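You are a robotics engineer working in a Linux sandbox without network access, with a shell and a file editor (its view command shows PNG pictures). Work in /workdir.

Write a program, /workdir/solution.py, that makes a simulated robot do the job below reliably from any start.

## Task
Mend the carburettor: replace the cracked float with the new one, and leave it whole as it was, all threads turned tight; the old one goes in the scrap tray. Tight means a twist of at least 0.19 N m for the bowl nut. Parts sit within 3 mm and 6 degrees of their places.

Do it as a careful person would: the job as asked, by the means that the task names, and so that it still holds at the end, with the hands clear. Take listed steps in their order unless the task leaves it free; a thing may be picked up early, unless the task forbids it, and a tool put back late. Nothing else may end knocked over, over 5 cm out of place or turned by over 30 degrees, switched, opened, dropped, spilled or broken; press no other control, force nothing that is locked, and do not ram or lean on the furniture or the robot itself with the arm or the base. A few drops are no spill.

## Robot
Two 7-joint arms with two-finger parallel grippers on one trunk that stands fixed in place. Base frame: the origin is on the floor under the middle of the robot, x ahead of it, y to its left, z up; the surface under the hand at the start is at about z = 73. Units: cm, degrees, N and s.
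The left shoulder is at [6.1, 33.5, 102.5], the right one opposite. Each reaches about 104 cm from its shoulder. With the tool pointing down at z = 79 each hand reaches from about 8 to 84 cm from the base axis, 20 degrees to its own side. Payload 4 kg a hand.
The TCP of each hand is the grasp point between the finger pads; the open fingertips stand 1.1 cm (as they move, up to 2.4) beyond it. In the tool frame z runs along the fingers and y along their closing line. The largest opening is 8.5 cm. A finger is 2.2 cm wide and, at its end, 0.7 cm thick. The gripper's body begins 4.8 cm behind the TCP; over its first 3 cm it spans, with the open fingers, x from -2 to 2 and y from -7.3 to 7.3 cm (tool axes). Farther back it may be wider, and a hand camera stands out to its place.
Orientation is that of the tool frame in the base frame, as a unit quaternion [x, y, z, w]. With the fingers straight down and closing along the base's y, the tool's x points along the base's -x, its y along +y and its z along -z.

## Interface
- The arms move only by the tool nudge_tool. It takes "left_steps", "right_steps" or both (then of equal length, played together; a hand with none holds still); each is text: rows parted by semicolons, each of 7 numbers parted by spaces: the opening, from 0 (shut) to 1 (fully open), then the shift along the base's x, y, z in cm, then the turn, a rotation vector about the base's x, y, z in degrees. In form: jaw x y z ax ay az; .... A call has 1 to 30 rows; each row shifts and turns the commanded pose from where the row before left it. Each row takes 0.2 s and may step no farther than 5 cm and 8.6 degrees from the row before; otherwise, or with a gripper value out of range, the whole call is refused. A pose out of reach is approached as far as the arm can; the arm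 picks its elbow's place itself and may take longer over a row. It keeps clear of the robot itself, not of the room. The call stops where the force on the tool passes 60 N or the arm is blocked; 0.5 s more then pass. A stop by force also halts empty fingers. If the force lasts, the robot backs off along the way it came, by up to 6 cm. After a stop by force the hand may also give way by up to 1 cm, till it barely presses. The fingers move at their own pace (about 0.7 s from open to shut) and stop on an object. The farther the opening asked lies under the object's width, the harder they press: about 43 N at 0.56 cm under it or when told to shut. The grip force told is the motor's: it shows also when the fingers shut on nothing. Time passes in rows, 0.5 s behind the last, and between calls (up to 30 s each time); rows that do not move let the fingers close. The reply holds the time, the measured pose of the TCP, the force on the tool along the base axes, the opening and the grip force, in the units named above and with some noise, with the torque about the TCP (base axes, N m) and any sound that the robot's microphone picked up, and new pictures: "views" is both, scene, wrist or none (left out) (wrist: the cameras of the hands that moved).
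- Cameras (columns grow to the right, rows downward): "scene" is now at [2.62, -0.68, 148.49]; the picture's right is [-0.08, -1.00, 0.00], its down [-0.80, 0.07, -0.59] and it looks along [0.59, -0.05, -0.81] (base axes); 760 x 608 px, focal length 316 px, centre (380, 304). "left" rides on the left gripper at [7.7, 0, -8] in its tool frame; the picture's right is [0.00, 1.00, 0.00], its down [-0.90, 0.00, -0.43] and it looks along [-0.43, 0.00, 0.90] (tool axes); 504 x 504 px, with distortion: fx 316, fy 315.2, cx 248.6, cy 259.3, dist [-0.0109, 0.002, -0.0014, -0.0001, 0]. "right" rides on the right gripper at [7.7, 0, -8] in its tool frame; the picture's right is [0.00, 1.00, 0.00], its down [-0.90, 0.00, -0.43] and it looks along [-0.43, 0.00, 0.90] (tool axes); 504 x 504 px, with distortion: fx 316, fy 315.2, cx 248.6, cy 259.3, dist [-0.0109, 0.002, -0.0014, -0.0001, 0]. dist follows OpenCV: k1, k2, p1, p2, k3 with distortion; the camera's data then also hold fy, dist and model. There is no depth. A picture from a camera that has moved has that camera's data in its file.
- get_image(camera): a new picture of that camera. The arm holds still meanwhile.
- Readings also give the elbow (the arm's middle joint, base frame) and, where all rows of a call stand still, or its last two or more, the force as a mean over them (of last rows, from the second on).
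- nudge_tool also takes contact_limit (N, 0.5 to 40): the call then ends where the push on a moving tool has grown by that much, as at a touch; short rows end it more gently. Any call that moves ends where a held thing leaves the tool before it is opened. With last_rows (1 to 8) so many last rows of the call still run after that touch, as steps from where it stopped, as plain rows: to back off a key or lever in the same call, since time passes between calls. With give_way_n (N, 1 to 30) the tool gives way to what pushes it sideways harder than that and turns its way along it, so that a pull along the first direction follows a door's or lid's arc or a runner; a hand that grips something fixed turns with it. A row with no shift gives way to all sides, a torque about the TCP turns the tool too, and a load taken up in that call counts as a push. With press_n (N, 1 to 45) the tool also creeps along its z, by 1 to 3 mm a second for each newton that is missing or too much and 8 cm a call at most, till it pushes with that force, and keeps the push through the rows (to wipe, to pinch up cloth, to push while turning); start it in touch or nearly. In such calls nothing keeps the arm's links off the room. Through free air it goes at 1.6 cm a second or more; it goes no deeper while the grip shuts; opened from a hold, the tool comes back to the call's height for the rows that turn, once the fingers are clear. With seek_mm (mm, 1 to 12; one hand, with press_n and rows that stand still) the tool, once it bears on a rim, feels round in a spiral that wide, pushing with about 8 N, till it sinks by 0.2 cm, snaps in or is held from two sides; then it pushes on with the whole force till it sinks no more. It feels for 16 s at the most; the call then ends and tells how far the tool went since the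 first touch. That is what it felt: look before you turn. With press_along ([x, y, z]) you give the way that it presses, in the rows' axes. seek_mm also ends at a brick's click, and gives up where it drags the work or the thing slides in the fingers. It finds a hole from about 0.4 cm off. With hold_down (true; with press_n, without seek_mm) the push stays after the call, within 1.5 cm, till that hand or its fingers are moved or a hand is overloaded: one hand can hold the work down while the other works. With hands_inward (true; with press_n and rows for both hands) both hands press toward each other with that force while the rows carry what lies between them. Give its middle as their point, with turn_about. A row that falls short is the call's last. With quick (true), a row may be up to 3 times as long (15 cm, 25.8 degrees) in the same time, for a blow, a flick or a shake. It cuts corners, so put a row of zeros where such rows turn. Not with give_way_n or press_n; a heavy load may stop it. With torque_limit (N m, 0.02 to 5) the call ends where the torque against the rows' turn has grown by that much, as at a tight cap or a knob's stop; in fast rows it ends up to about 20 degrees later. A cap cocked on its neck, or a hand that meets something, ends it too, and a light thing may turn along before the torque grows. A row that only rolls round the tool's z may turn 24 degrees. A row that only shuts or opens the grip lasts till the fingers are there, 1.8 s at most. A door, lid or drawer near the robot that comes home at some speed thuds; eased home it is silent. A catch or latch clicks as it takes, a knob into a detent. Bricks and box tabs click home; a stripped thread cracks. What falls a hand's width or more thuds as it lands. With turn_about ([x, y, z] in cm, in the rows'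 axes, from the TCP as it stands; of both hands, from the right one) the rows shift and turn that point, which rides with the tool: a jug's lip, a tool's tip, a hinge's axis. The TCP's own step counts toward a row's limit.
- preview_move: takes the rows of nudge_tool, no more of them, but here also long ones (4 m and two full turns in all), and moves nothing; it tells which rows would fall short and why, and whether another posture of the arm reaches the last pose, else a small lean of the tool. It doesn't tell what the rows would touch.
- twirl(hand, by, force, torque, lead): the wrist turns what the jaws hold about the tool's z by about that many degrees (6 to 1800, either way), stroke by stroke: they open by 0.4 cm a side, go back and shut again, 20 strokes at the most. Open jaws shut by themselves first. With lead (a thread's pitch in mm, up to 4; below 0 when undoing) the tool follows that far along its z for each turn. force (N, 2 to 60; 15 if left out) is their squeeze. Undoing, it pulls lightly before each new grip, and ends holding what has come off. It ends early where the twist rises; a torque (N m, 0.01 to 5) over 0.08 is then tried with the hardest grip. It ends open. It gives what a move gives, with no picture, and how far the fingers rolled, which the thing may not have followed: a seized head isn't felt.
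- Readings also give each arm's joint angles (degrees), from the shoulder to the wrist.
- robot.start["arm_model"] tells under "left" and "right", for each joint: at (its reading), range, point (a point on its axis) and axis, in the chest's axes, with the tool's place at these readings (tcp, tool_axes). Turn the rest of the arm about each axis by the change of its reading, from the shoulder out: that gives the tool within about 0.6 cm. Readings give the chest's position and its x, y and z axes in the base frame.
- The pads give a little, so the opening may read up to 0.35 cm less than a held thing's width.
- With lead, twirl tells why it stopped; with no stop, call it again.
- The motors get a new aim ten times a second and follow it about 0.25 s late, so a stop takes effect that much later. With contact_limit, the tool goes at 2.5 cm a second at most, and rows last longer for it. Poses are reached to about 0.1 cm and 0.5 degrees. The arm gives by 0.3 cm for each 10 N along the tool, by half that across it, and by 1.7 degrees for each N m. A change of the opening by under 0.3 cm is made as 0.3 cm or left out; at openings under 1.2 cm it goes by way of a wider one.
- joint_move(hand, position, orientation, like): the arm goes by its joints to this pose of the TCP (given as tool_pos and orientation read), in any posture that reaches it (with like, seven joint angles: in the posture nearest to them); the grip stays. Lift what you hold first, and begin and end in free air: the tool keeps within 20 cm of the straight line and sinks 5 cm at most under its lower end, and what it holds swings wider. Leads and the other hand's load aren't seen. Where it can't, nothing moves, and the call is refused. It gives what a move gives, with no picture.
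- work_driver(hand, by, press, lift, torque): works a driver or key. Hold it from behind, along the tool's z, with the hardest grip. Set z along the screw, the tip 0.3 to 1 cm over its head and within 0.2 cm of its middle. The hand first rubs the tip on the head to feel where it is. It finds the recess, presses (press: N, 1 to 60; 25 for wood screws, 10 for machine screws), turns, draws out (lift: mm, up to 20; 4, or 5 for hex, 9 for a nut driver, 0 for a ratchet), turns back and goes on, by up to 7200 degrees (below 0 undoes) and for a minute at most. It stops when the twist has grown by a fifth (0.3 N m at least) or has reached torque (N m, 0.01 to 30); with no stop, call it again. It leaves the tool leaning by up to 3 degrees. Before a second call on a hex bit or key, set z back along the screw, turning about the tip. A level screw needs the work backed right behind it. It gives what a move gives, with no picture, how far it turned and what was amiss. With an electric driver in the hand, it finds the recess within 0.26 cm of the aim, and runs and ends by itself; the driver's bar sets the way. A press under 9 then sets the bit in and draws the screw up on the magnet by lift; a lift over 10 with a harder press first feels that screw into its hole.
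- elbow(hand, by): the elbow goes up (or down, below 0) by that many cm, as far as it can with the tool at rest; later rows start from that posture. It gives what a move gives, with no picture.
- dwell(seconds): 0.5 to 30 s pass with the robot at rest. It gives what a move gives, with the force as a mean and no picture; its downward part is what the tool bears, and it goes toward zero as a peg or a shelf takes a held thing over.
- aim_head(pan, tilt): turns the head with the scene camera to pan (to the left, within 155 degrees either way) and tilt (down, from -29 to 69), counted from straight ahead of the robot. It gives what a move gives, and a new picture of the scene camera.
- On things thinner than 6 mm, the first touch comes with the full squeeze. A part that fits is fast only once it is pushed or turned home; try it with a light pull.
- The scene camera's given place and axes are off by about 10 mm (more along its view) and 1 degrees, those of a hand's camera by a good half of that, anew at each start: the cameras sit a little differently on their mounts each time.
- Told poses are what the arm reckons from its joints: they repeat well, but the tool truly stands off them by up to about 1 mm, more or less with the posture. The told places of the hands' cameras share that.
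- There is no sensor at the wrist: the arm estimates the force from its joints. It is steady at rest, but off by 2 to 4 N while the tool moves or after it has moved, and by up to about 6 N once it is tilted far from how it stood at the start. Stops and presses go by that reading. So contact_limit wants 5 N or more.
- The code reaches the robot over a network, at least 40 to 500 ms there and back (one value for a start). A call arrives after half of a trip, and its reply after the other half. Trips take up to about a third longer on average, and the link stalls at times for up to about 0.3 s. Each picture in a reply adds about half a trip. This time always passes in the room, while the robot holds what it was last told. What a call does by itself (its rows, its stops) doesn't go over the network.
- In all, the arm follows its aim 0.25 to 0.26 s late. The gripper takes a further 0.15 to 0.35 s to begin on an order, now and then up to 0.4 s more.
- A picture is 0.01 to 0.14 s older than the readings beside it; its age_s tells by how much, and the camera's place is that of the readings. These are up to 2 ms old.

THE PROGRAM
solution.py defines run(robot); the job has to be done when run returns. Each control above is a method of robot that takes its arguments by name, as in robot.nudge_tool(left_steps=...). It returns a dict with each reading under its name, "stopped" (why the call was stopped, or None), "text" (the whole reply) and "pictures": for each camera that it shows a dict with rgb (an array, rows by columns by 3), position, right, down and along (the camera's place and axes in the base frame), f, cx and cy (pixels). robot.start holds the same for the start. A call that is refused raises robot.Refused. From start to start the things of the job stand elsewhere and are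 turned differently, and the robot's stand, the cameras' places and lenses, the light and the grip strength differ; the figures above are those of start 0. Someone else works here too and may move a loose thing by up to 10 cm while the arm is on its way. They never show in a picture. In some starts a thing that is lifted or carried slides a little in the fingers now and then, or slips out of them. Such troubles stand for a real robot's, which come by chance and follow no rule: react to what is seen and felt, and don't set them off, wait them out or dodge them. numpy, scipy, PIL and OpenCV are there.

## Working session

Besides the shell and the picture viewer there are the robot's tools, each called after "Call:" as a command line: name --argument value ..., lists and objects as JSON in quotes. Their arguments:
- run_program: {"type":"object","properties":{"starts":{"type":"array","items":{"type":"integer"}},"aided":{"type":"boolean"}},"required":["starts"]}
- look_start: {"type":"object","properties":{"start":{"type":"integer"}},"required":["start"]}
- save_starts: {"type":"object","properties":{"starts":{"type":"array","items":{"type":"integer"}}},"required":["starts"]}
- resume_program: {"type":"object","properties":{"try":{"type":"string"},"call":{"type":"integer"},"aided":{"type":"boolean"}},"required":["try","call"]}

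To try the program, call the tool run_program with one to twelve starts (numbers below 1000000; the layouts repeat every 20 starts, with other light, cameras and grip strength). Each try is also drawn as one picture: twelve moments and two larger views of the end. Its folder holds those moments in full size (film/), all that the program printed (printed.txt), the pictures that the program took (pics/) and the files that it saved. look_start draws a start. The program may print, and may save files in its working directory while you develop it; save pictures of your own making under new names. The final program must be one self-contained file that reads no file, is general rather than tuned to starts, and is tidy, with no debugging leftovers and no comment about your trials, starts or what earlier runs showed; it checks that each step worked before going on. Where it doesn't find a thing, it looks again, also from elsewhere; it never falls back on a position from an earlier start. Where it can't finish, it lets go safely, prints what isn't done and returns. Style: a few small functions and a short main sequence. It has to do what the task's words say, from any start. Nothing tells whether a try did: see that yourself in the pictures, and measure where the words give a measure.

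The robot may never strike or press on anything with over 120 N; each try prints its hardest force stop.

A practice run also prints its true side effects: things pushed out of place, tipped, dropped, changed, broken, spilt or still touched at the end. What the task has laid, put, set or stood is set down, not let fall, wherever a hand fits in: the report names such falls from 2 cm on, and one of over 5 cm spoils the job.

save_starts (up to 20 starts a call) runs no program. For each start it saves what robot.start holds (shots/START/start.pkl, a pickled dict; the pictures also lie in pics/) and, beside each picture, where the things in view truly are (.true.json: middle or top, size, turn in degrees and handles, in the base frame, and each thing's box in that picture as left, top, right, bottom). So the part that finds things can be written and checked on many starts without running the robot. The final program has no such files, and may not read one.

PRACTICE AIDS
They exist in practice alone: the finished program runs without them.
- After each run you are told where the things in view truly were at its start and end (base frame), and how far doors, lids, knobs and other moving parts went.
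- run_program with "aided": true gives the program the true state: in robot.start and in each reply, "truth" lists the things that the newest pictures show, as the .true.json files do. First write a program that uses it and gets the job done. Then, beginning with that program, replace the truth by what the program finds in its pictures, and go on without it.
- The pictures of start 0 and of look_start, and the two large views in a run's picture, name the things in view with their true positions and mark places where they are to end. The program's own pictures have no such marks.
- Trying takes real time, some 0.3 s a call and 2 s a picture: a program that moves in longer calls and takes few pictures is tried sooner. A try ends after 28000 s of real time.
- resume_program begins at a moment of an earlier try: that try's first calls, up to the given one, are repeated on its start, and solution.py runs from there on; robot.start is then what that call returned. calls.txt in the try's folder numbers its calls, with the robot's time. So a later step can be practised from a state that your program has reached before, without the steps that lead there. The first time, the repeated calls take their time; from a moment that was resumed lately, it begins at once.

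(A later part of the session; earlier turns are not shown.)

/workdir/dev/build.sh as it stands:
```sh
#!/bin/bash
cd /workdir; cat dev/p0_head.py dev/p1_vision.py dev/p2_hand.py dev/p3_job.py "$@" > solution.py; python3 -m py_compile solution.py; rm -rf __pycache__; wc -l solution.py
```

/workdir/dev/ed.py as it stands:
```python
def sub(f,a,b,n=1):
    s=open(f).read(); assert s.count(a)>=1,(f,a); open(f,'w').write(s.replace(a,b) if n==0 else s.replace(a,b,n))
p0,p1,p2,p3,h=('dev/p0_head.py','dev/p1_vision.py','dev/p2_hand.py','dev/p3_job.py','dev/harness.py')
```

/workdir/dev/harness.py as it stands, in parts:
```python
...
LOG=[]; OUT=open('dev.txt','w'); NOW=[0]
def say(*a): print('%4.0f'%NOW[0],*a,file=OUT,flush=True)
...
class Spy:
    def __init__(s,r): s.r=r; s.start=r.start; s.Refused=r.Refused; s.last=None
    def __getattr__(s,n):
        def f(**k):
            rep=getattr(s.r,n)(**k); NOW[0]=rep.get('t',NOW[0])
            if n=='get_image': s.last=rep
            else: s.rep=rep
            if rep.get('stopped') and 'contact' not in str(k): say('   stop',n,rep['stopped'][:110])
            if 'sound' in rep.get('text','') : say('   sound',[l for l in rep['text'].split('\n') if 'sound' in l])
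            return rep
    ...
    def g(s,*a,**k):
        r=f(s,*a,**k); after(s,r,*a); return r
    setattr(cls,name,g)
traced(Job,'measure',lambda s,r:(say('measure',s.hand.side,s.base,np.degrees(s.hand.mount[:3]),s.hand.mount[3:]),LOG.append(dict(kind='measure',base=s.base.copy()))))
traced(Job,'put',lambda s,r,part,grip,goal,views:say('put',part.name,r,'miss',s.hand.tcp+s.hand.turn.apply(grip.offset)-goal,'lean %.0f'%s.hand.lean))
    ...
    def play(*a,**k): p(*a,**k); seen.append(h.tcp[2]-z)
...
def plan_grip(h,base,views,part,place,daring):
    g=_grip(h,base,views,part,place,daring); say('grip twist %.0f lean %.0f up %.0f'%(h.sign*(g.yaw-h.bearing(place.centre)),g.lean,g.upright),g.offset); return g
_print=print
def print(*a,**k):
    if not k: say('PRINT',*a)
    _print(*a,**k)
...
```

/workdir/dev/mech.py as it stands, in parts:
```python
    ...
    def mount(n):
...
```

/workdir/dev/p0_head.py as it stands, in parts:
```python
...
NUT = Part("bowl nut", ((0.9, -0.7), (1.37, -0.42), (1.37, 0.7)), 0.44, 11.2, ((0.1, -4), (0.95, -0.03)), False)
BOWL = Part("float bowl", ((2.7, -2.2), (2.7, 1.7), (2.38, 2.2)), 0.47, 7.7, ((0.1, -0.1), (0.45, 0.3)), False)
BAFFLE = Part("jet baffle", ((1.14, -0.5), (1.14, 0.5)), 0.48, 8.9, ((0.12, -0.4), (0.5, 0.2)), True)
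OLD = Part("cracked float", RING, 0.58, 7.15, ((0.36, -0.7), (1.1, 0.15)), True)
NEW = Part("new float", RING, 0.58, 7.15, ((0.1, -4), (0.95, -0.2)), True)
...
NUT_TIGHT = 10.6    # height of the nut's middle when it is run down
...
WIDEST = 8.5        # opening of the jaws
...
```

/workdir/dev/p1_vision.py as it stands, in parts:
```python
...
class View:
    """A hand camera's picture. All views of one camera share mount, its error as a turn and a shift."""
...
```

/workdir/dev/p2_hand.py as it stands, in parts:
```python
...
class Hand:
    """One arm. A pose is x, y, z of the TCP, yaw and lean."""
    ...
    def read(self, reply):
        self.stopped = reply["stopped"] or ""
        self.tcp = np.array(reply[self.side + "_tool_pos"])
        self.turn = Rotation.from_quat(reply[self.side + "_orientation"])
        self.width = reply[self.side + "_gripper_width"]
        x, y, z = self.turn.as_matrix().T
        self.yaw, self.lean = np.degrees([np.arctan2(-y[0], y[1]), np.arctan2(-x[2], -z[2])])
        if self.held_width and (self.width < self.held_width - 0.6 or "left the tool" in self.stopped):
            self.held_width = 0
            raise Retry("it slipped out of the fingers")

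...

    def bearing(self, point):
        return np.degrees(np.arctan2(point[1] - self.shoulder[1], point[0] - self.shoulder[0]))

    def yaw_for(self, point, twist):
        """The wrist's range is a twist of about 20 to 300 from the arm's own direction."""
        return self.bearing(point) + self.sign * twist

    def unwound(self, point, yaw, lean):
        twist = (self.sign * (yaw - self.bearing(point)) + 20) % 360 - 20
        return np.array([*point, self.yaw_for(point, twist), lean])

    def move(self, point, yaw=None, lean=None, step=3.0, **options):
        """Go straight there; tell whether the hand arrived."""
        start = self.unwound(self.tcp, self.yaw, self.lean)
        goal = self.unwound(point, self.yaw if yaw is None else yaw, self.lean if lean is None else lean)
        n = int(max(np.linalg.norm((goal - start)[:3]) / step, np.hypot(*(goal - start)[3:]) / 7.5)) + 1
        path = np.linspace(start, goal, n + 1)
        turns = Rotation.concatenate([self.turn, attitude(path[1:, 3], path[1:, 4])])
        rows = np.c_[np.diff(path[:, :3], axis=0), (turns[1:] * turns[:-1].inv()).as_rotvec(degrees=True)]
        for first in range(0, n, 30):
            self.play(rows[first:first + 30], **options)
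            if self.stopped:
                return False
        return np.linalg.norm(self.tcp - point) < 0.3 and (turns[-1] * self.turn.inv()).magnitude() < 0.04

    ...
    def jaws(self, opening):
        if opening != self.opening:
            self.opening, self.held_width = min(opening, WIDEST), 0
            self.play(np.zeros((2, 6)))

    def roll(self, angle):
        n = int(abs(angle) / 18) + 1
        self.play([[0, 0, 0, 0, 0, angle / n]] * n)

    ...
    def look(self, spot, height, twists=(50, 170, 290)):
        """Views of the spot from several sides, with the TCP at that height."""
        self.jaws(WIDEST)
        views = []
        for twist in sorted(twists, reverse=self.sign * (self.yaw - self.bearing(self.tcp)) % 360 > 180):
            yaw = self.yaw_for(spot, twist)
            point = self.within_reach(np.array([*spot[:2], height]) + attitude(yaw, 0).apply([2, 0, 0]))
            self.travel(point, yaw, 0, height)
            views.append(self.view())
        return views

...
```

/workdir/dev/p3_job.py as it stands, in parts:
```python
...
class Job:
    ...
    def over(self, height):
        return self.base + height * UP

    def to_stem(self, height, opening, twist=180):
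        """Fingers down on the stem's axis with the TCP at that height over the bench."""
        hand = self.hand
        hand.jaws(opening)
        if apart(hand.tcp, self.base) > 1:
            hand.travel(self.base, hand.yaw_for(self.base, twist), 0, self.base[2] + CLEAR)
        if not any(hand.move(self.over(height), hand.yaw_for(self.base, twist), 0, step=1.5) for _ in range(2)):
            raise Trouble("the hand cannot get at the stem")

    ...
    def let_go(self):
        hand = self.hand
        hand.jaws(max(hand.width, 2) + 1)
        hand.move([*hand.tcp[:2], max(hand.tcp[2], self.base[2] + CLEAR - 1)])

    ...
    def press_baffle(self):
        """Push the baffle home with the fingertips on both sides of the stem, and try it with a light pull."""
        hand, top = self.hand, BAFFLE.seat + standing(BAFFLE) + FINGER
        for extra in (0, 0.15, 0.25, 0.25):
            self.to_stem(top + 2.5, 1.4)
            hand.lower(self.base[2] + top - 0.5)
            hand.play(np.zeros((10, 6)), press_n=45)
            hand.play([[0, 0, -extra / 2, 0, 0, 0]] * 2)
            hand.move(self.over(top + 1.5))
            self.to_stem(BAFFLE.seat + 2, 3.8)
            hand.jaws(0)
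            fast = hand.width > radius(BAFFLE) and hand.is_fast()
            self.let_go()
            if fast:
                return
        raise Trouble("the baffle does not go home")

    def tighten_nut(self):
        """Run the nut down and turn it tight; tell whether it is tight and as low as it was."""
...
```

```bash
cd /workdir; for s in 0 1 2; do echo == $s; grep -v 'pull 0.00 2.[67]' runs/023_start$s/dev.txt | cut -c1-140; done
```

```text
== 0
   9 nut 2 bowl nut 0.68 [59.18 -4.88 83.46] tilt 0 err [-0.02  0.12 -0.14] 0
  14 nut 5 bowl nut 0.55 [59.18 -4.84 83.53] tilt 0 err [-0.02  0.16 -0.07] 0
  26 nut 8 bowl nut 0.77 [58.14 -4.62 82.78] tilt 0 err [-1.06  0.38 -0.82] 0
  71 nut top 84.30
  71 measure right [59.13 -5.09 73.  ] [-0.42 -0.25  0.58] [-0.75 -0.13  1.14]
 212    pull 0.05 2.72 [59.14 -5.05 85.62]
 227    pull 0.15 2.69 [59.12 -5.07 85.47]
 241 part 20 bowl nut 0.91 [59.18 -5.1  84.18] tilt 2 err [-0.02 -0.1  -0.02] 0
 241 grip twist 180 lean 0 up 0 [0.   0.   1.79]
 263 hover 25 bowl nut 0.91 [59.17 -5.12 84.2 ] tilt 0 err [-0.03 -0.12  0.  ] 0
 279 put bowl nut True miss [ 0.07 -0.01  0.01] lean 0
 298 part 29 float bowl 0.72 [59.14 -5.04 80.69] tilt 1 err [-0.06 -0.04 -0.01] 0
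 298 grip twist 180 lean 0 up 0 [0.   0.   1.32]
 321 hover 34 float bowl 0.75 [59.2  -5.06 80.7 ] tilt 0 err [-0.   -0.06  0.  ] 0
 338 put float bowl True miss [0.08 0.08 0.  ] lean 0
 357 part 38 jet baffle 0.73 [59.13 -5.07 81.99] tilt 174 err [-0.07 -0.07  0.09] 0
 357 grip twist 180 lean 0 up 0 [0.   0.   1.99]
 378 hover 43 jet baffle 0.73 [59.14 -5.12 81.9 ] tilt 0 err [-0.06 -0.12  0.  ] 0
 392 PRINT jet baffle: it slipped out of the fingers
 412 part 47 jet baffle 0.89 [ 48.85 -13.16  73.62] tilt 12 err [-0.05 -0.06  0.12] 0
 412 grip twist 230 lean 0 up 0 [0.   0.   1.99]
 435 hover 52 jet baffle 0.90 [ 48.86 -13.21  73.5 ] tilt 0 err [-0.04 -0.11  0.  ] 0
 455 put jet baffle True miss [-0.03  0.07  0.05] lean 0
 473 part 56 cracked float 0.75 [59.13 -5.05 80.19] tilt 176 err [-0.07 -0.05  0.09] 0
 473 grip twist 180 lean 0 up 0 [0.   0.   1.55]
 487 tray 60 scrap tray 0.12 [68.86  5.16 73.4 ] tilt 0 err [-2.34 -1.84 -0.8 ] 0
 498 tray 64 scrap tray 0.86 [71.03  6.45 73.4 ] tilt 0 err [-0.17 -0.55 -0.8 ] 0
 508 tray 68 scrap tray 0.91 [71.05  6.81 73.4 ] tilt 0 err [-0.15 -0.19 -0.8 ] 0
 515 hover 70 cracked float 0.77 [59.16 -5.12 80.15] tilt 0 err [-0.04 -0.12  0.05] 0
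 533 put cracked float True miss [0.01 0.01 0.42] lean -15
 552 part 74 cracked float 0.70 [71.27  6.72 74.56] tilt 173 err [-0.03 -0.08  0.16] 0
 566 tray 78 scrap tray 0.94 [71.04  6.75 73.4 ] tilt 0 err [-0.16 -0.25 -0.8 ] 0
 576 part 82 new float 0.95 [70.34 -9.33 74.14] tilt 2 err [-0.06 -0.13  0.14] 0
 589 part 86 new float 0.95 [70.37 -9.3  74.21] tilt 2 err [-0.03 -0.1   0.21] 0
 589 grip twist 180 lean -5 up -5 [-0.09 -0.    1.55]
 599 hover 88 new float 0.95 [70.39 -9.33 74.05] tilt 0 err [-0.01 -0.13  0.05] 0
 622 put new float True miss [ 0.06  0.02 -0.03] lean -5
 640 part 92 new float 0.90 [59.12 -5.17 80.18] tilt 2 err [-0.08 -0.07  0.08] 0
 653 part 96 jet baffle 0.88 [ 42.37 -11.79  73.64] tilt 8 err [-0.03  0.01  0.14] 0
 653 grip twist 170 lean 0 up 0 [0.   0.   1.99]
 663 hover 98 jet baffle 0.90 [ 42.36 -11.86  73.5 ] tilt 0 err [-0.04 -0.06  0.  ] 0
 680 put jet baffle True miss [0.08 0.05 0.03] lean 0
 699 part 102 jet baffle 0.77 [59.21 -5.04 82.14] tilt 9 err [ 0.01 -0.04  0.14] 0
 722 PRINT Not done: the hand cannot get at the stem.
== 1
  10 nut 2 bowl nut 0.85 [58.79  5.91 83.78] tilt 0 err [-0.41  0.91  0.18] 0
  15 nut 5 bowl nut 0.83 [58.77  5.93 83.67] tilt 0 err [-0.43  0.93  0.07] 0
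  63 nut top 84.34
  63 measure left [59.25  5.13 73.04] [-0.22 -0.37 -0.2 ] [-0.24  0.59  0.58]
 203    pull 0.01 2.74 [59.19  4.99 85.63]
 218    pull 0.11 2.66 [59.16  5.03 85.68]
 233    pull 0.07 2.74 [59.18  5.01 85.56]
 247 part 17 bowl nut 0.93 [59.24  5.14 84.23] tilt 2 err [0.04 0.04 0.03] 0
 247 grip twist 180 lean 0 up 0 [0.   0.   1.79]
 268 hover 22 bowl nut 0.92 [59.24  5.15 84.24] tilt 0 err [0.04 0.05 0.04] 0
 285 put bowl nut True miss [ 0.06 -0.03  0.36] lean -0
 303 part 26 float bowl 0.74 [59.26  5.09 80.77] tilt 1 err [0.06 0.09 0.07] 0
 303 grip twist 180 lean 0 up 0 [0.   0.   1.32]
 325 hover 31 float bowl 0.71 [59.2   5.17 80.74] tilt 0 err [0.   0.17 0.04] 0
 343 put float bowl True miss [-0.01  0.03  0.03] lean -0
 361 part 35 jet baffle 0.72 [59.23  5.13 81.95] tilt 2 err [0.03 0.13 0.05] 0
 361 grip twist 180 lean 0 up 0 [0.   0.   1.99]
 381 hover 40 jet baffle 0.71 [59.27  5.12 81.94] tilt 0 err [0.07 0.12 0.04] 0
 399 put jet baffle True miss [-0.01 -0.04  0.13] lean 0
 417 part 44 cracked float 0.76 [59.24  5.12 80.2 ] tilt 179 err [0.04 0.12 0.1 ] 0
 417 grip twist 180 lean 0 up 0 [0.   0.   1.55]
 431 tray 48 scrap tray 0.40 [70.47 15.37 73.44] tilt 0 err [-0.73 -1.63 -0.76] 0
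 442 tray 52 scrap tray 0.97 [71.23 17.11 73.44] tilt 0 err [ 0.03  0.11 -0.76] 0
 449 hover 54 cracked float 0.77 [59.26  5.13 80.19] tilt 0 err [0.06 0.13 0.09] 0
 467 put cracked float True miss [ 0.07 -0.05 -0.07] lean -0
 485 part 58 cracked float 0.66 [71.14 17.35 74.7 ] tilt 17 err [-0.16  0.15  0.3 ] 0
 499 tray 62 scrap tray 0.97 [71.23 17.1  73.44] tilt 0 err [ 0.03  0.1  -0.76] 0
 511 part 66 new float 0.96 [64.85 -5.18 74.14] tilt 0 err [0.05 0.12 0.14] 0
 523 part 70 new float 0.96 [64.8  -5.22 74.19] tilt 180 err [0.   0.08 0.19] 0
 523 grip twist 290 lean 15 up 15 [0.26 0.   1.55]
 534 PRINT new float: the hand did not get over it
 551 part 74 new float 0.96 [64.8  -5.22 74.18] tilt 1 err [0.   0.08 0.18] 0
 551 grip twist 190 lean -5 up -5 [-0.09 -0.    1.55]
 560 hover 76 new float 0.95 [64.83 -5.23 74.09] tilt 0 err [0.03 0.07 0.09] 0
 569    stop nudge_tool stopped in row 1 (left hand): the held thing left the tool; the commanded pose is now the measured one
 569 PRINT new float: it slipped out of the fingers
 587 part 80 new float 0.96 [64.77 -5.2  74.15] tilt 179 err [-0.03  0.1   0.15] 0
 587 grip twist 190 lean -5 up -5 [-0.09 -0.    1.55]
 597 hover 82 new float 0.96 [64.78 -5.2  74.09] tilt 0 err [-0.02  0.1   0.09] 0
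 636 put new float True miss [ 0.   -0.22 -0.31] lean -5
 656 part 86 new float 0.91 [59.27  5.07 80.18] tilt 2 err [0.07 0.07 0.08] 0
 668 part 90 jet baffle 0.88 [46.96 12.59 73.71] tilt 169 err [0.06 0.09 0.21] 0
 668 grip twist 170 lean 0 up 0 [0.   0.   1.99]
 678 hover 92 jet baffle 0.90 [47.   12.55 73.54] tilt 0 err [0.1  0.05 0.04] 0
 695 put jet baffle True miss [-0.07 -0.08  0.18] lean 0
 713 part 96 jet baffle 0.74 [59.26  5.14 82.13] tilt 173 err [0.06 0.04 0.13] 0
 736 PRINT Not done: the hand cannot get at the stem.
== 2
   9 nut 2 bowl nut 0.65 [58.71 -9.61 82.58] tilt 0 err [-0.49  0.39 -1.02] 0
  13 nut 5 bowl nut 0.47 [67.94 -9.62 80.99] tilt 0 err [ 8.74  0.38 -2.61] 0
  25 nut 8 bowl nut 0.84 [ 59.56 -10.09  83.72] tilt 0 err [ 0.36 -0.09  0.12] 0
  30 nut 11 bowl nut 0.82 [ 59.37 -10.2   83.54] tilt 0 err [ 0.17 -0.2  -0.06] 0
  76 nut top 84.31
  76 measure right [59.22 -9.96 73.01] [-0.36  0.44 -0.78] [ 0.11 -0.25 -0.1 ]
 109    pull 0.01 2.75 [ 59.24 -10.    85.62]
 280    pull 0.19 2.73 [59.32 -9.99 85.58]
 295    pull 0.16 2.68 [59.25 -9.97 85.57]
 308 part 23 bowl nut 0.91 [59.23 -9.93 84.24] tilt 5 err [0.03 0.07 0.04] 0
 308 grip twist 180 lean 0 up 0 [0.   0.   1.79]
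 330 hover 28 bowl nut 0.92 [59.21 -9.97 84.21] tilt 0 err [0.01 0.03 0.01] 0
 346 put bowl nut True miss [ 0.03 -0.06  0.03] lean -0
 364 part 32 float bowl 0.75 [59.23 -9.92 80.69] tilt 1 err [ 0.03  0.08 -0.01] 0
 364 grip twist 180 lean 0 up 0 [0.   0.   1.32]
 384 hover 37 float bowl 0.70 [59.29 -9.93 80.71] tilt 0 err [0.09 0.07 0.01] 0
 401 put float bowl True miss [0.01 0.03 0.01] lean -0
 418 part 41 jet baffle 0.71 [59.21 -9.94 81.92] tilt 177 err [0.01 0.06 0.02] 0
 418 grip twist 180 lean 0 up 0 [0.   0.   1.99]
 438 hover 46 jet baffle 0.72 [59.2  -9.93 81.91] tilt 0 err [0.   0.07 0.01] 0
 455 put jet baffle True miss [ 0.06 -0.03  0.06] lean -0
 473 part 50 cracked float 0.76 [59.24 -9.93 80.23] tilt 2 err [0.04 0.07 0.13] 0
 473 grip twist 180 lean 0 up 0 [0.   0.   1.55]
 486 tray 54 scrap tray 0.08 [68.72 -0.24 73.41] tilt 0 err [-2.48 -2.24 -0.79] 0
 496 tray 58 scrap tray 0.97 [71.25  1.81 73.41] tilt 0 err [ 0.05 -0.19 -0.79] 0
 506 tray 62 scrap tray 0.96 [71.26  2.04 73.41] tilt 0 err [ 0.06  0.04 -0.79] 0
 514 hover 64 cracked float 0.76 [59.2  -9.95 80.16] tilt 0 err [0.   0.05 0.06] 0
 532 put cracked float True miss [0.09 0.14 0.39] lean -15
 549 part 68 cracked float 0.73 [71.28  2.18 74.52] tilt 4 err [0.08 0.08 0.12] 0
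 562 tray 72 scrap tray 0.97 [71.26  2.04 73.41] tilt 0 err [ 0.06  0.04 -0.79] 0
 572 part 76 new float 0.96 [ 69.53 -10.68  74.13] tilt 177 err [0.03 0.02 0.13] 0
 584 part 80 new float 0.96 [ 69.55 -10.64  74.08] tilt 1 err [0.05 0.06 0.08] 0
 584 grip twist 60 lean 5 up 5 [0.09 0.   1.55]
 590 hover 82 new float 0.96 [ 69.53 -10.64  74.06] tilt 0 err [0.03 0.06 0.06] 0
 615 put new float True miss [ 0.1   0.05 -0.03] lean 5
 633 part 86 new float 0.89 [59.21 -9.98 80.19] tilt 3 err [0.01 0.02 0.09] 0
 644 part 90 jet baffle 0.89 [ 48.54 -17.39  73.63] tilt 170 err [0.04 0.11 0.13] 0
 644 grip twist 180 lean 0 up 0 [0.   0.   1.99]
 655 hover 92 jet baffle 0.89 [ 48.46 -17.44  73.51] tilt 0 err [-0.04  0.06  0.01] 0
 672 put jet baffle True miss [-0.04 -0.04  0.1 ] lean -0
 690 part 96 jet baffle 0.72 [59.25 -9.94 82.07] tilt 171 err [0.05 0.06 0.07] 0
 709    stop nudge_tool stopped in row 1 (right hand): the held thing left the tool; the commanded pose is now the measured one
 716    pull 0.00 2.2 [59.19 -9.99 83.92]
 735 part 100 float bowl 0.82 [47.68 -3.39 75.23] tilt 1 err [-0.02  0.01  0.03] 0
 735 grip twist 180 lean 0 up 0 [0.   0.   1.32]
 745 hover 102 float bowl 0.81 [47.68 -3.4  75.21] tilt 0 err [-0.02  0.    0.01] 0
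 766 put float bowl True miss [0.02 0.   0.07] lean 0
 784 part 106 float bowl 0.74 [59.22 -9.94 80.66] tilt 1 err [ 0.02  0.06 -0.04] 0
 798 part 110 bowl nut 0.81 [ 46.26 -10.33  73.85] tilt 13 err [ 0.06 -0.03  0.15] 0
 798 grip twist 170 lean 0 up 0 [0.   0.   1.79]
 809 hover 112 bowl nut 0.94 [ 46.14 -10.27  73.71] tilt 0 err [-0.06  0.03  0.01] 0
 822 put bowl nut True miss [ 0.02  0.01 -0.09] lean 0
 839 part 116 bowl nut 0.92 [59.2  -9.96 84.21] tilt 2 err [0.   0.04 0.01] 0
 918 PRINT Not done: the hand cannot get at the stem.
```

```bash
cd /workdir && tail -n 16 runs/023_start0/calls.txt | cut -c1-330; echo; tail -n 22 runs/023_start2/calls.txt | cut -c1-330
```

```text
328 694.4 s get_image
329 698.6 s nudge_tool
330 698.8 s get_image
331 703.1 s nudge_tool
332 706.8 s nudge_tool
333 708.0 s nudge_tool
334 712.8 s nudge_tool
335 715.5 s nudge_tool
336 716.6 s nudge_tool
337 717.5 s nudge_tool
338 719.9 s nudge_tool
339 720.8 s nudge_tool
340 721.7 s nudge_tool
341 723.8 s nudge_tool
342 725.1 s nudge_tool
343 729.4 s nudge_tool

401 817.5 s nudge_tool
402 819.3 s nudge_tool
403 822.4 s nudge_tool
404 823.8 s nudge_tool
405 824.8 s nudge_tool
406 826.9 s nudge_tool
407 827.7 s nudge_tool
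408 831.3 s nudge_tool
409 831.4 s get_image
410 835.4 s nudge_tool
411 835.5 s get_image
412 839.4 s nudge_tool
413 839.5 s get_image
414 844.6 s nudge_tool
415 848.5 s nudge_tool
416 849.7 s nudge_tool
417 914.7 s twirl
418 917.0 s nudge_tool
419 917.8 s nudge_tool
420 919.4 s nudge_tool
421 921.0 s nudge_tool
422 924.8 s nudge_tool
```

```bash
cd /workdir && python3 - <<'E'
exec(open('dev/ed.py').read())
sub(h,"            if n=='get_image': s.last=rep\n","""            s.n+=1; sd=k.get('hand') or k.get('camera') or ('left' if 'left_steps' in k else 'right')
            if n!='get_image':
                rows=np.array([[float(x) for x in r.split()] for r in k[sd+'_steps'].split(';')]) if sd+'_steps' in k else np.zeros((1,7))
                R=Rotation.from_quat(rep[sd+'_orientation']).as_matrix()
                _print(s.n,'%.0f'%NOW[0],n[:5],len(rows),'j%.2f'%(rows[0,0]*8.5),rows[:,1:].sum(0),{a:b for a,b in k.items() if 'steps' not in a},'->',np.array(rep[sd+'_tool_pos']),'yaw %.0f'%np.degrees(np.arctan2(-R[0,1],R[1,1])),'z',R[:2,2],'w',rep[sd+'_gripper_width'],'F',rep[sd+'_ft_force'],'T',rep[sd+'_ft_torque'],'q7',rep[sd+'_joint angles'][-1],(rep['stopped'] or '')[:200],file=CALLS,flush=True)
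            if n=='get_image': s.last=rep
""")
sub(h,"s.last=None","s.last=None; s.n=0")
sub(h,"NOW=[0]","NOW=[0]; CALLS=open('calls.log','w')")
sub(h,"LOG.append(dict(kind='measure',base=s.base.copy()))","LOG.append(dict(kind='measure',base=s.base.copy(),side=s.hand.side,mount=s.hand.mount.copy(),nut_top=s.nut_top,whole=[v.id for v in s.whole]))")
open(h,'a').write('''
def restore(robot,folder,side=None):
    log=pickle.load(open(f'/workdir/runs/{folder}/log.pkl','rb')); k,m=next((k,e) for k,e in enumerate(log) if e['kind']=='measure')
    hand=Hand(robot,m.get('side',side)); hand.mount[:]=log[k+1]['mount']; hand.bench_colour=log[k+1]['ref']; hand.opening=min(hand.width,WIDEST)
    job=Job(hand,m['base']); job.nut_top=m['base'][2]+11.3; job.whole=[]
    for i in range(k-4,k):
        v=View(log[i]['pic'],hand.mount,hand.bench_colour); v.id=len(LOG); LOG.append(log[i]); job.whole.append(v)
    LOG.append(dict(m,side=hand.side)); LOG.append(log[k+1])
    job.seen={thing: job.base for thing in (NUT, BOWL, BAFFLE, OLD, NEW, "tray")}
    return hand,job
''')
E
cat > dev/x.py <<'E'
def main(robot):
    hand,job=restore(robot,'023_start0','right')
    try: job.press_baffle()
    except Trouble as e: print(e)
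E
dev/build.sh dev/harness.py dev/x.py
```

```text
796 solution.py
```

Call:
resume_program --try "023_start0" --call 330 --aided true

```text
start 0: the program ran to its end; ended at 721 s after 10 calls; force stops 0; side effects: carb float is still touched; picture: runs/024_start0/film.png
truly, at the start (base frame, cm): new float middle [70.4, -9.2, 74.0], turned 51.0 degrees; float bowl middle [59.2, -5.0, 80.7], turned -90.0 degrees; bowl nut middle [59.2, -5.0, 83.6], turned -90.0 degrees; scrap tray top [71.2, 7.0, 73.4], turned -90.0 degrees; flange nut middle [57.9, 21.0, 74.8], turned -90.0 degrees; stem seal middle [57.9, 25.5, 74.8], turned -90.0 degrees; variator boss middle [56.7, -26.0, 74.9], turned -90.0 degrees; outer valve spring middle [63.6, 25.0, 75.9], turned -90.0 degrees; spring seat middle [57.9, 30.3, 75.2], turned -90.0 degrees; inner valve spring middle [63.6, 30.3, 75.9], turned -90.0 degrees; plate slide middle [62.2, -25.9, 73.8], turned -90.0 degrees; rocker carrier middle [69.5, 23.2, 75.1], turned -90.0 degrees; scrap tray middle [71.2, 7.0, 74.2], turned -90.0 degrees
truly, at the end (base frame, cm): new float middle [59.3, -5.0, 80.1], turned 58.0 degrees; float bowl middle [47.4, 1.1, 75.2], turned -78.0 degrees; jet baffle middle [59.2, -5.0, 81.9], turned -41.0 degrees; bowl nut middle [46.2, -5.8, 73.7], turned -108.0 degrees; cracked float middle [71.3, 6.8, 74.4], turned -90.0 degrees; scrap tray top [71.2, 7.0, 73.4], turned -90.0 degrees; scrap tray middle [71.2, 7.0, 74.2], turned -90.0 degrees; variator boss middle [56.7, -26.0, 74.9], turned -90.0 degrees; plate slide middle [62.2, -25.9, 73.8], turned -90.0 degrees; plate slide middle [66.7, -25.9, 73.8], turned -90.0 degrees; plate slide middle [71.2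, -25.9, 73.8], turned -90.0 degrees; flange nut middle [57.9, 21.0, 74.8], turned -90.0 degrees; rocker carrier middle [69.5, 23.2, 75.1], turned -90.0 degrees; outer valve spring middle [63.6, 25.0, 75.9], turned -90.0 degrees; leaflet middle [91.7, -3.5, 86.3], turned -90.0 degrees; stem seal middle [57.9, 25.5, 74.8], turned -90.0 degrees
the hand cannot get at the stem
```

```bash
cd /workdir && cat runs/024_start0/calls.log | cut -c1-300
```

```text
1 701 nudge 2 j1.40 [0. 0. 0. 0. 0. 0.] {} -> [59.49 -7.09 89.94] yaw 98 z [-0.  0.] w 1.36 F [0.9, -0.7, 1.5] T [0.2, 0.23, -0.11] q7 -108.3 
2 705 nudge 15 j1.40 [ -0.36   2.     0.06  -0.06  -0.11 109.91] {} -> [59.16 -5.13 89.97] yaw -152 z [0. 0.] w 1.36 F [1.1, 0.0, 0.4] T [-0.07, 0.01, 0.03] q7 -12.2 
3 706 nudge 2 j1.40 [-0.03  0.04 -2.67 -0.14  0.08 -0.06] {} -> [59.13 -5.09 87.28] yaw -152 z [-0.  0.] w 1.36 F [-0.6, -1.1, -0.3] T [0.1, -0.2, 0.09] q7 -13.8 
4 711 nudge 20 j1.40 [ 0.    0.   -2.98 -0.1  -0.05  0.  ] {'contact_limit': 6} -> [59.17 -5.08 84.96] yaw -152 z [0. 0.] w 1.36 F [0.2, -0.7, 1.4] T [0.0, -0.01, 0.08] q7 -14.2 stopped in row 20 (right hand): the force on the tool changed by as much as was asked; the commanded pose now lies on the 
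5 714 nudge 10 j1.40 [0. 0. 0. 0. 0. 0.] {'press_n': 45} -> [59.13 -5.05 84.82] yaw -152 z [0.01 0.  ] w 1.43 F [-13.9, -9.3, 45.3] T [-0.29, 0.33, 0.1] q7 -14.6 
6 715 nudge 2 j1.40 [0. 0. 0. 0. 0. 0.] {} -> [59.13 -5.05 84.82] yaw -152 z [0.01 0.  ] w 1.43 F [-13.9, -9.4, 45.5] T [-0.29, 0.35, 0.1] q7 -14.5 
7 716 nudge 1 j1.40 [-0.   -0.04  1.48  0.12  0.07  0.  ] {} -> [59.16 -5.1  84.84] yaw -152 z [0.   0.01] w 1.36 F [-6.8, -4.4, 23.5] T [-0.09, 0.22, 0.06] q7 -14.2 
8 718 nudge 2 j3.80 [0. 0. 0. 0. 0. 0.] {} -> [59.13 -5.14 84.85] yaw -152 z [0.   0.01] w 3.84 F [1.0, -0.1, 0.6] T [0.06, 0.13, 0.07] q7 -14.1 
9 720 nudge 1 j3.80 [-0.    0.05 -0.95 -0.31  0.28  0.17] {} -> [59.31 -4.99 83.45] yaw -152 z [0. 0.] w 3.6 F [-1.4, -1.6, 17.6] T [-0.15, 0.13, 0.07] q7 -13.9 
10 721 nudge 1 j3.80 [-0.18 -0.1   0.45 -0.06  0.22 -0.19] {} -> [59.3  -5.   83.48] yaw -152 z [0. 0.] w 3.57 F [3.1, 1.0, 9.9] T [0.01, -0.03, 0.05] q7 -13.9 
```

```bash
cd /workdir && cat > dev/x.py <<'E'
def main(robot):
    hand,job=restore(robot,'023_start2','right')
    try: print(job.tighten_nut())
    except Trouble as e: print(e)
E
dev/build.sh dev/harness.py dev/x.py; grep -n "twirl" -B12 -A12 dev/mech.py | head -90
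```

```text
796 solution.py
91-        if abs(e).max()>.12 or T[n]['tilt']>1: print('  rests',n,z1,e,T[n]['tilt'])
92-    ang=np.random.rand()*6.28; ERR=.15
93-    try:
94-        goto([*ax,85.5],Y); shot(h,'nut')
95-        for k in range(10):
96-            z=85.5+.072*k; h.jaws(3.9); h.move([*ax,z,az+160*h.sign-130,0],swing=18); h.jaws(0); h.move([*ax,z+.07,az+160*h.sign+130,0],swing=18)
97-        h.jaws(3.9)
98-        for n,d in (('bowl nut',(-13,-7)),('float bowl',(-14,1)),('jet baffle',(-13,9))): retry(park,n,ax+d)
99-        look('scrap tray'); retry(park,'cracked float',C('scrap tray')[:2],73.4)
100-        for n in ('new float','jet baffle','float bowl','bowl nut'): retry(mount,n)
101-        h.jaws(3.9); goto([*ax,C('bowl nut')[2]+1.9],az+160*h.sign)
102-        for k in range(4):
103:            r=robot.twirl(hand=h.side,by=1200,force=30,lead=1,torque=.35); h.read(r); h.resync(); shot(h,'twirl')
104:            print('twirl',h.tcp[2],C('bowl nut')[2],T['bowl nut']['yaw'],(h.stopped or '')[:20],end='; ')
105-            if h.stopped: break
106-    except Trouble as e: print('FAIL',e)
107-    h.jaws(8.5); rise(100); print('t',h.reply['t'])
108-    pickle.dump(log,open('log.pkl','wb'))
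```

Call:
resume_program --try "023_start2" --call 413 --aided true

```text
start 2: the program ran to its end; ended at 915 s after 6 calls; force stops 0; side effects: none; picture: runs/025_start2/film.png
truly, at the start (base frame, cm): new float middle [69.5, -10.7, 74.0], turned -19.0 degrees; float bowl middle [59.2, -10.0, 80.7], turned -90.0 degrees; bowl nut middle [59.2, -10.0, 83.6], turned -90.0 degrees; scrap tray top [71.2, 2.0, 73.4], turned -90.0 degrees; variator boss middle [56.7, -31.0, 74.9], turned -90.0 degrees; plate slide middle [62.2, -30.8, 73.8], turned -90.0 degrees; flange nut middle [57.9, 16.0, 74.8], turned -90.0 degrees; stem seal middle [57.9, 20.5, 74.8], turned -90.0 degrees; plate slide middle [66.7, -30.8, 73.8], turned -90.0 degrees; spring seat middle [57.9, 25.3, 75.2], turned -90.0 degrees; outer valve spring middle [63.6, 20.0, 75.9], turned -90.0 degrees; inner valve spring middle [63.6, 25.3, 75.9], turned -90.0 degrees; plate slide middle [71.2, -30.8, 73.8], turned -90.0 degrees; rocker carrier middle [69.5, 18.2, 75.1], turned -90.0 degrees; spring retainer middle [69.7, 25.7, 74.8], turned -90.0 degrees; lapped cylinder head middle [64.0, 36.6, 80.6], turned -90.0 degrees
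truly, at the end (base frame, cm): new float middle [59.2, -10.0, 80.1], turned -135.0 degrees; float bowl middle [59.2, -10.0, 80.7], turned -40.0 degrees; bowl nut middle [59.2, -10.0, 83.9], turned -156.0 degrees; cracked float middle [71.2, 2.1, 74.4], turned -46.0 degrees; scrap tray top [71.2, 2.0, 73.4], turned -90.0 degrees; scrap tray middle [71.2, 2.0, 74.2], turned -90.0 degrees; variator boss middle [56.7, -31.0, 74.9], turned -90.0 degrees; plate slide middle [62.2, -30.8, 73.8], turned -90.0 degrees; plate slide middle [66.7, -30.8, 73.8], turned -90.0 degrees; plate slide middle [71.2, -30.8, 73.8], turned -90.0 degrees; flange nut middle [57.9, 16.0, 74.8], turned -90.0 degrees; leaflet middle [90.9, -9.3, 86.3], turned -92.0 degrees; rocker carrier middle [69.5, 18.2, 75.1], turned -90.0 degrees; outer valve spring middle [63.6, 20.0, 75.9], turned -90.0 degrees; stem seal middle [57.9, 20.5, 74.8], turned -90.0 degrees; spring seat middle [57.9, 25.3, 75.2], turned -90.0 degrees
the hand cannot get at the stem
```

```bash
cd /workdir && cat runs/025_start2/calls.log | cut -c1-400; grep -n "def resync" -A8 dev/motion.py dev/mech.py dev/base.py 2>/dev/null
```

```text
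1 842 nudge 2 j4.00 [0. 0. 0. 0. 0. 0.] {} -> [57.43 -9.   90.07] yaw -26 z [-0.  0.] w 4.0 F [0.5, -0.6, -1.5] T [0.14, 0.05, -0.03] q7 107.0 
2 845 nudge 16 j4.00 [   1.79   -0.96   -0.06   -0.14   -0.05 -114.86] {} -> [59.21 -9.97 90.06] yaw -141 z [-0.01 -0.  ] w 4.0 F [0.2, 0.5, -3.1] T [-0.14, 0.13, 0.07] q7 7.7 
3 847 nudge 3 j4.00 [ 0.01  0.01 -4.25  0.11 -0.32 -0.1 ] {} -> [ 59.24 -10.02  85.74] yaw -141 z [0. 0.] w 4.0 F [-0.9, -1.7, -1.7] T [0.18, -0.11, 0.0] q7 6.9 
4 911 twirl 1 j0.00 [0. 0. 0. 0. 0. 0.] {'hand': 'right', 'by': 1080, 'force': 30, 'lead': 1, 'torque': 0.35} -> [59.22 -9.99 85.55] yaw 18 z [ 0.   -0.01] w 4.07 F [-0.7, -2.3, -1.3] T [0.37, 0.05, -0.02] q7 -164.3 
5 914 nudge 22 j4.00 [  -0.      0.04    0.26    0.68    0.18 -159.4 ] {} -> [59.08 -9.84 85.54] yaw -16 z [0. 0.] w 4.07 F [0.9, -0.3, -0.9] T [0.06, 0.19, -0.06] q7 -175.2 
6 914 nudge 17 j4.00 [   0.14   -0.12    0.27    0.03    0.08 -125.22] {} -> [59.08 -9.88 85.54] yaw -16 z [0. 0.] w 4.07 F [0.9, -0.3, -0.8] T [0.07, 0.19, -0.06] q7 -175.1 
dev/motion.py:37:    def resync(self):
dev/motion.py-38-        x, y, z = self.turn.as_matrix().T
dev/motion.py-39-        yaw = np.degrees(np.arctan2(-y[0], y[1]))
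dev/motion.py-40-        yaw += 360 * round((self.pose[3] - yaw) / 360)
dev/motion.py-41-        self.pose = np.array([*self.tcp, yaw, np.degrees(np.arctan2(-x[2], -z[2]))])
dev/motion.py-42-        self.aim = self.turn
dev/motion.py-43-
dev/motion.py-44-    def play(self, rows, **options):
dev/motion.py-45-        text = "; ".join(" ".join(f"{v:.4f}" for v in (self.opening / WIDEST, *row)) for row in rows)
```

```bash
cd /workdir && python3 - <<'E'
exec(open('dev/ed.py').read())
sub(p2,'''        self.yaw, self.lean = np.degrees([np.arctan2(-y[0], y[1]), np.arctan2(-x[2], -z[2])])
''','''        yaw, self.lean = np.degrees([np.arctan2(-y[0], y[1]), np.arctan2(-x[2], -z[2])])
        self.twist = 172 - reply[self.side + "_joint angles"][-1]
        self.yaw = yaw + 360 * round((self.yaw_for(self.tcp, self.twist) - yaw) / 360)
''')
s=open(p2).read()
a=s.index('    def bearing(self, point):'); b=s.index('    def move(self')
s=s[:a]+'''    def yaw_for(self, point, twist):
        """The wrist's range is a twist of about 20 to 300 from the arm's own direction."""
        return np.degrees(np.arctan2(point[1] - self.shoulder[1], point[0] - self.shoulder[0])) + self.sign * twist

'''+s[b:]
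open(p2,'w').write(s)
sub(p2,'''        start = self.unwound(self.tcp, self.yaw, self.lean)
        goal = self.unwound(point, self.yaw if yaw is None else yaw, self.lean if lean is None else lean)
''','''        start = np.array([*self.tcp, self.yaw, self.lean])
        goal = np.array([*point, self.yaw if yaw is None else yaw, self.lean if lean is None else lean])
''')
sub(p2,'reverse=self.sign * (self.yaw - self.bearing(self.tcp)) % 360 > 180','reverse=self.twist > 180')
sub(h,"h.sign*(g.yaw-h.bearing(place.centre))","h.sign*(g.yaw-h.yaw_for(place.centre,0))")
sub(p3,"step=1.5) for _ in range(2)):","step=1.5) for _ in range(3)):")
sub(p3,'''            hand.move(self.over(top + 1.5))
''','''            hand.play([[0, 0, 1, 0, 0, 0]] * 5)
            self.to_stem(top + 2.5, 1.4)
''')
E
cat > dev/x.py <<'E'
def main(robot):
    hand,job=restore(robot,'023_start2','right')
    print(job.tighten_nut())
    job.to_stem(NUT_TIGHT+1.9,4,165); hand.jaws(0)
    def state(tag):
        hand.play(np.zeros((3,6))); r=robot.rep; t=robot.get_image(camera='right')['truth']
        say(tag,'yaw %.1f'%hand.yaw,'Tz',r['right_ft_torque'][2],[(x['centre'][2],x['yaw']) for x in t if x['name']=='bowl nut'],hand.width,r['text'][-100:] if 'crack' in r['text'] else '')
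    state('start')
    for k in range(30):
        hand.play([[0,0,0,0,0,-2 if k<20 else -5]]); state(k)
    job.let_go()
E
dev/build.sh dev/harness.py dev/x.py; grep -n "bearing" dev/p*.py
```

```text
799 solution.py
```

Call:
resume_program --try "023_start2" --call 413 --aided true

```text
start 2: the program ran to its end; ended at 1116 s after 112 calls; force stops 0; side effects: none; picture: runs/026_start2/film.png
truly, at the start (base frame, cm): new float middle [69.5, -10.7, 74.0], turned -19.0 degrees; float bowl middle [59.2, -10.0, 80.7], turned -90.0 degrees; bowl nut middle [59.2, -10.0, 83.6], turned -90.0 degrees; scrap tray top [71.2, 2.0, 73.4], turned -90.0 degrees; variator boss middle [56.7, -31.0, 74.9], turned -90.0 degrees; plate slide middle [62.2, -30.8, 73.8], turned -90.0 degrees; flange nut middle [57.9, 16.0, 74.8], turned -90.0 degrees; stem seal middle [57.9, 20.5, 74.8], turned -90.0 degrees; plate slide middle [66.7, -30.8, 73.8], turned -90.0 degrees; spring seat middle [57.9, 25.3, 75.2], turned -90.0 degrees; outer valve spring middle [63.6, 20.0, 75.9], turned -90.0 degrees; inner valve spring middle [63.6, 25.3, 75.9], turned -90.0 degrees; plate slide middle [71.2, -30.8, 73.8], turned -90.0 degrees; rocker carrier middle [69.5, 18.2, 75.1], turned -90.0 degrees; spring retainer middle [69.7, 25.7, 74.8], turned -90.0 degrees; lapped cylinder head middle [64.0, 36.6, 80.6], turned -90.0 degrees
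truly, at the end (base frame, cm): float bowl middle [59.2, -10.0, 80.7], turned -40.0 degrees; bowl nut middle [59.2, -10.0, 83.6], turned 36.0 degrees; cracked float middle [71.2, 2.1, 74.4], turned -46.0 degrees; scrap tray top [71.2, 2.0, 73.4], turned -90.0 degrees; scrap tray middle [71.2, 2.0, 74.2], turned -90.0 degrees; variator boss middle [56.7, -31.0, 74.9], turned -90.0 degrees; flange nut middle [57.9, 16.0, 74.8], turned -90.0 degrees; leaflet middle [90.9, -9.3, 86.3], turned -92.0 degrees; outer valve spring middle [63.6, 20.0, 75.9], turned -90.0 degrees; rocker carrier middle [69.5, 18.2, 75.1], turned -90.0 degrees; inner valve spring middle [63.6, 25.3, 75.9], turned -90.0 degrees; spring seat middle [57.9, 25.3, 75.2], turned -90.0 degrees; spring retainer middle [69.7, 25.7, 74.8], turned -90.0 degrees; spring seat middle [57.9, 47.7, 75.2], turned -90.0 degrees
True
```

```bash
cd /workdir && head -16 runs/026_start2/calls.log | cut -c1-400; cat runs/026_start2/dev.txt | cut -c1-200
```

```text
1 842 nudge 2 j4.00 [0. 0. 0. 0. 0. 0.] {} -> [57.44 -9.02 90.07] yaw -26 z [-0.  0.] w 4.0 F [0.5, -0.6, -1.5] T [0.14, 0.05, -0.03] q7 107.0 
2 845 nudge 16 j4.00 [   1.78   -0.94   -0.06   -0.26    0.01 -114.86] {} -> [ 59.26 -10.01  90.1 ] yaw -141 z [-0.  0.] w 4.0 F [-0.6, -1.4, -2.0] T [0.11, 0.05, 0.04] q7 7.7 
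3 847 nudge 3 j4.00 [-0.04  0.05 -4.29 -0.18 -0.18  0.11] {} -> [59.17 -9.94 85.7 ] yaw -141 z [-0. -0.] w 4.0 F [-0.6, -1.1, -1.9] T [0.12, -0.06, -0.02] q7 6.8 
4 911 twirl 1 j0.00 [0. 0. 0. 0. 0. 0.] {'hand': 'right', 'by': 1080, 'force': 30, 'lead': 1, 'torque': 0.35} -> [59.23 -9.99 85.56] yaw 19 z [0.02 0.  ] w 4.07 F [-0.4, -1.7, -1.4] T [0.3, 0.09, 0.0] q7 -163.0 
5 917 nudge 27 j4.00 [ -0.01   0.04   0.25  -0.35  -0.21 199.79] {} -> [ 59.22 -10.07  85.82] yaw -141 z [0. 0.] w 4.07 F [0.5, -1.2, -0.8] T [0.12, 0.12, -0.06] q7 9.6 
6 982 twirl 1 j0.00 [0. 0. 0. 0. 0. 0.] {'hand': 'right', 'by': 1080, 'force': 30, 'lead': 1, 'torque': 0.35} -> [59.22 -9.97 85.55] yaw 19 z [-0. -0.] w 4.07 F [-1.4, -0.7, -2.2] T [0.08, -0.05, -0.1] q7 -163.1 
7 988 nudge 27 j4.00 [ -0.     0.01   0.26   0.27   0.12 200.15] {} -> [59.33 -9.97 85.76] yaw -141 z [ 0. -0.] w 4.07 F [1.2, -1.6, -1.8] T [0.12, 0.29, -0.06] q7 9.9 
8 1021 twirl 1 j0.00 [0. 0. 0. 0. 0. 0.] {'hand': 'right', 'by': 1080, 'force': 30, 'lead': 1, 'torque': 0.35} -> [ 59.25 -10.04  85.7 ] yaw 119 z [0. 0.] w 4.07 F [0.1, -2.4, -1.7] T [0.34, -0.01, -0.05] q7 -75.5 the twist at the wrist rose to the torque asked for
9 1022 nudge 2 j5.07 [0. 0. 0. 0. 0. 0.] {} -> [ 59.25 -10.04  85.7 ] yaw 119 z [0. 0.] w 5.08 F [0.2, -2.4, -1.7] T [0.32, 0.0, -0.05] q7 -75.5 
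10 1023 nudge 2 j5.07 [ 0.    0.    3.31 -0.07  0.12  0.  ] {} -> [ 59.28 -10.02  89.02] yaw 119 z [0. 0.] w 5.08 F [-0.8, -1.2, -1.8] T [0.09, -0.13, -0.12] q7 -76.0 
11 1025 nudge 2 j0.00 [0. 0. 0. 0. 0. 0.] {} -> [ 59.27 -10.    88.99] yaw 119 z [0. 0.] w 0.0 F [-0.8, -1.2, -1.8] T [0.09, -0.13, -0.11] q7 -76.0 
12 1028 nudge 12 j0.00 [-0.05  0.04  1.02 -0.14 -0.07 84.67] {} -> [ 59.31 -10.05  90.12] yaw -156 z [ 0.   -0.01] w 0.0 F [0.0, -2.4, -2.2] T [0.19, 0.1, -0.06] q7 -2.1 
13 1035 nudge 30 j0.00 [ 0.    0.   -2.98  0.33  0.15  0.  ] {'contact_limit': 6} -> [ 59.29 -10.07  87.11] yaw -156 z [0. 0.] w 0.0 F [-0.1, -0.4, -0.4] T [-0.02, 0.01, -0.05] q7 -2.1 
14 1037 nudge 30 j0.00 [ 0.    0.   -2.98  0.    0.    0.  ] {'contact_limit': 6} -> [ 59.22 -10.02  86.68] yaw -156 z [0. 0.] w 0.0 F [0.0, -2.1, 0.4] T [0.18, 0.05, -0.06] q7 -2.2 stopped in row 9 (right hand): the force on the tool changed by as much as was asked; the commanded pose now lies on the row's line, as far along as the tool got
15 1038 nudge 1 j0.00 [0.   0.   2.   0.04 0.02 0.  ] {} -> [ 59.21 -10.04  88.74] yaw -156 z [0. 0.] w 0.0 F [1.6, -1.0, -2.2] T [0.12, 0.27, -0.03] q7 -2.0 
16 1040 nudge 2 j4.00 [0. 0. 0. 0. 0. 0.] {} -> [ 59.22 -10.05  88.71] yaw -156 z [0. 0.] w 4.0 F [1.1, -0.6, -1.8] T [0.07, 0.2, -0.03] q7 -2.0 
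1021    stop twirl the twist at the wrist rose to the torque asked for
1038 nut top 84.28
1038 PRINT True
1044 start yaw -141.4 Tz -0.16 [(83.6, 45.0)] 2.73 
1046 0 yaw -143.2 Tz -0.2 [(83.6, 45.0)] 2.73 
1048 1 yaw -145.6 Tz -0.32 [(83.6, 45.0)] 2.73 
1050 2 yaw -147.4 Tz -0.02 [(83.6, 45.0)] 2.68 
1053 3 yaw -149.0 Tz -0.12 [(83.6, 45.0)] 2.68 
1055 4 yaw -150.9 Tz -0.1 [(83.6, 45.0)] 2.68 
1057 5 yaw -152.7 Tz 0.23 [(83.6, 44.0)] 2.68 
1060 6 yaw -154.7 Tz 0.02 [(83.6, 43.0)] 2.68 
1062 7 yaw -156.7 Tz 0.38 [(83.6, 41.0)] 2.68 
1064 8 yaw -158.6 Tz 0.34 [(83.6, 40.0)] 2.68 
1066 9 yaw -160.5 Tz 0.02 [(83.6, 39.0)] 2.73 
1069 10 yaw -162.9 Tz 0.06 [(83.6, 38.0)] 2.73 
1071 11 yaw -164.6 Tz 0.03 [(83.6, 38.0)] 2.73 
1074 12 yaw -166.9 Tz 0.29 [(83.6, 38.0)] 2.73 
1076 13 yaw -168.6 Tz -0.06 [(83.6, 38.0)] 2.75 
1078 14 yaw -170.8 Tz 0.24 [(83.6, 38.0)] 2.75 
1081 15 yaw -172.8 Tz -0.08 [(83.6, 38.0)] 2.75 
1083 16 yaw -175.0 Tz 0.0 [(83.6, 38.0)] 2.75 
1085 17 yaw -176.9 Tz -0.03 [(83.6, 37.0)] 2.75 
1088 18 yaw -179.2 Tz 0.11 [(83.6, 37.0)] 2.73 
1090 19 yaw -181.4 Tz -0.1 [(83.6, 38.0)] 2.73 
1092 20 yaw -186.0 Tz -0.1 [(83.6, 38.0)] 2.68 
1094 21 yaw -190.6 Tz 0.34 [(83.6, 37.0)] 2.68 
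1097 22 yaw -195.9 Tz 0.35 [(83.6, 37.0)] 2.73 
1100 23 yaw -200.8 Tz 0.09 [(83.6, 37.0)] 2.75 
1102 24 yaw -206.1 Tz 0.14 [(83.6, 37.0)] 2.75 
1104 25 yaw -211.3 Tz -0.12 [(83.6, 37.0)] 2.73 
1106 26 yaw -216.2 Tz -0.03 [(83.6, 37.0)] 2.68 
1109 27 yaw -220.7 Tz 0.24 [(83.6, 37.0)] 2.68 
1111 28 yaw -225.5 Tz 0.24 [(83.6, 37.0)] 2.73 
1113 29 yaw -230.6 Tz 0.16 [(83.6, 36.0)] 2.75 
```

```bash
cd /workdir && awk '$2>70 && $2<90' runs/023_start2/calls.txt; cat > dev/x.py <<'E'
def main(robot):
    hand,job=restore(robot,'023_start2','right')
    def state(tag):
        r=robot.rep; t=robot.get_image(camera='right')['truth']
        say(tag,'yaw %.1f'%hand.yaw,'Tz',r['right_ft_torque'][2],[(x['centre'][2],x['yaw']) for x in t if x['name']=='bowl nut'],hand.width,r['right_gripper_force'],r['text'][-100:] if 'crack' in r['text'] else '')
    def grab(): job.to_stem(NUT_TIGHT+1.9,4,165); hand.jaws(0)
    grab(); state('start')
    for k in range(16):
        hand.play([[0,0,0,0,0,-2 if k<12 else -5]]); state(k)
    hand.jaws(4); state('open')
    for tq in (.1,.19,.25,.35,.5,.7):
        grab(); hand.roll(60); hand.jaws(4); state('loosened')
        job.to_stem(NUT_TIGHT+2.2,4,165)
        r=robot.twirl(hand='right',by=360,force=30,lead=1,torque=tq); hand.read(r); state('twirl %s'%tq); say(r['text'][:300].replace('\n',' | '))
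    grab(); hand.roll(-60); state('fast slip'); hand.roll(-60); state('fast slip')
    job.let_go()
E
dev/build.sh dev/harness.py dev/x.py
```

```text
36 72.1 s nudge_tool
37 74.7 s nudge_tool
38 75.6 s nudge_tool
39 82.9 s nudge_tool
40 86.5 s nudge_tool
41 88.0 s nudge_tool
804 solution.py
```

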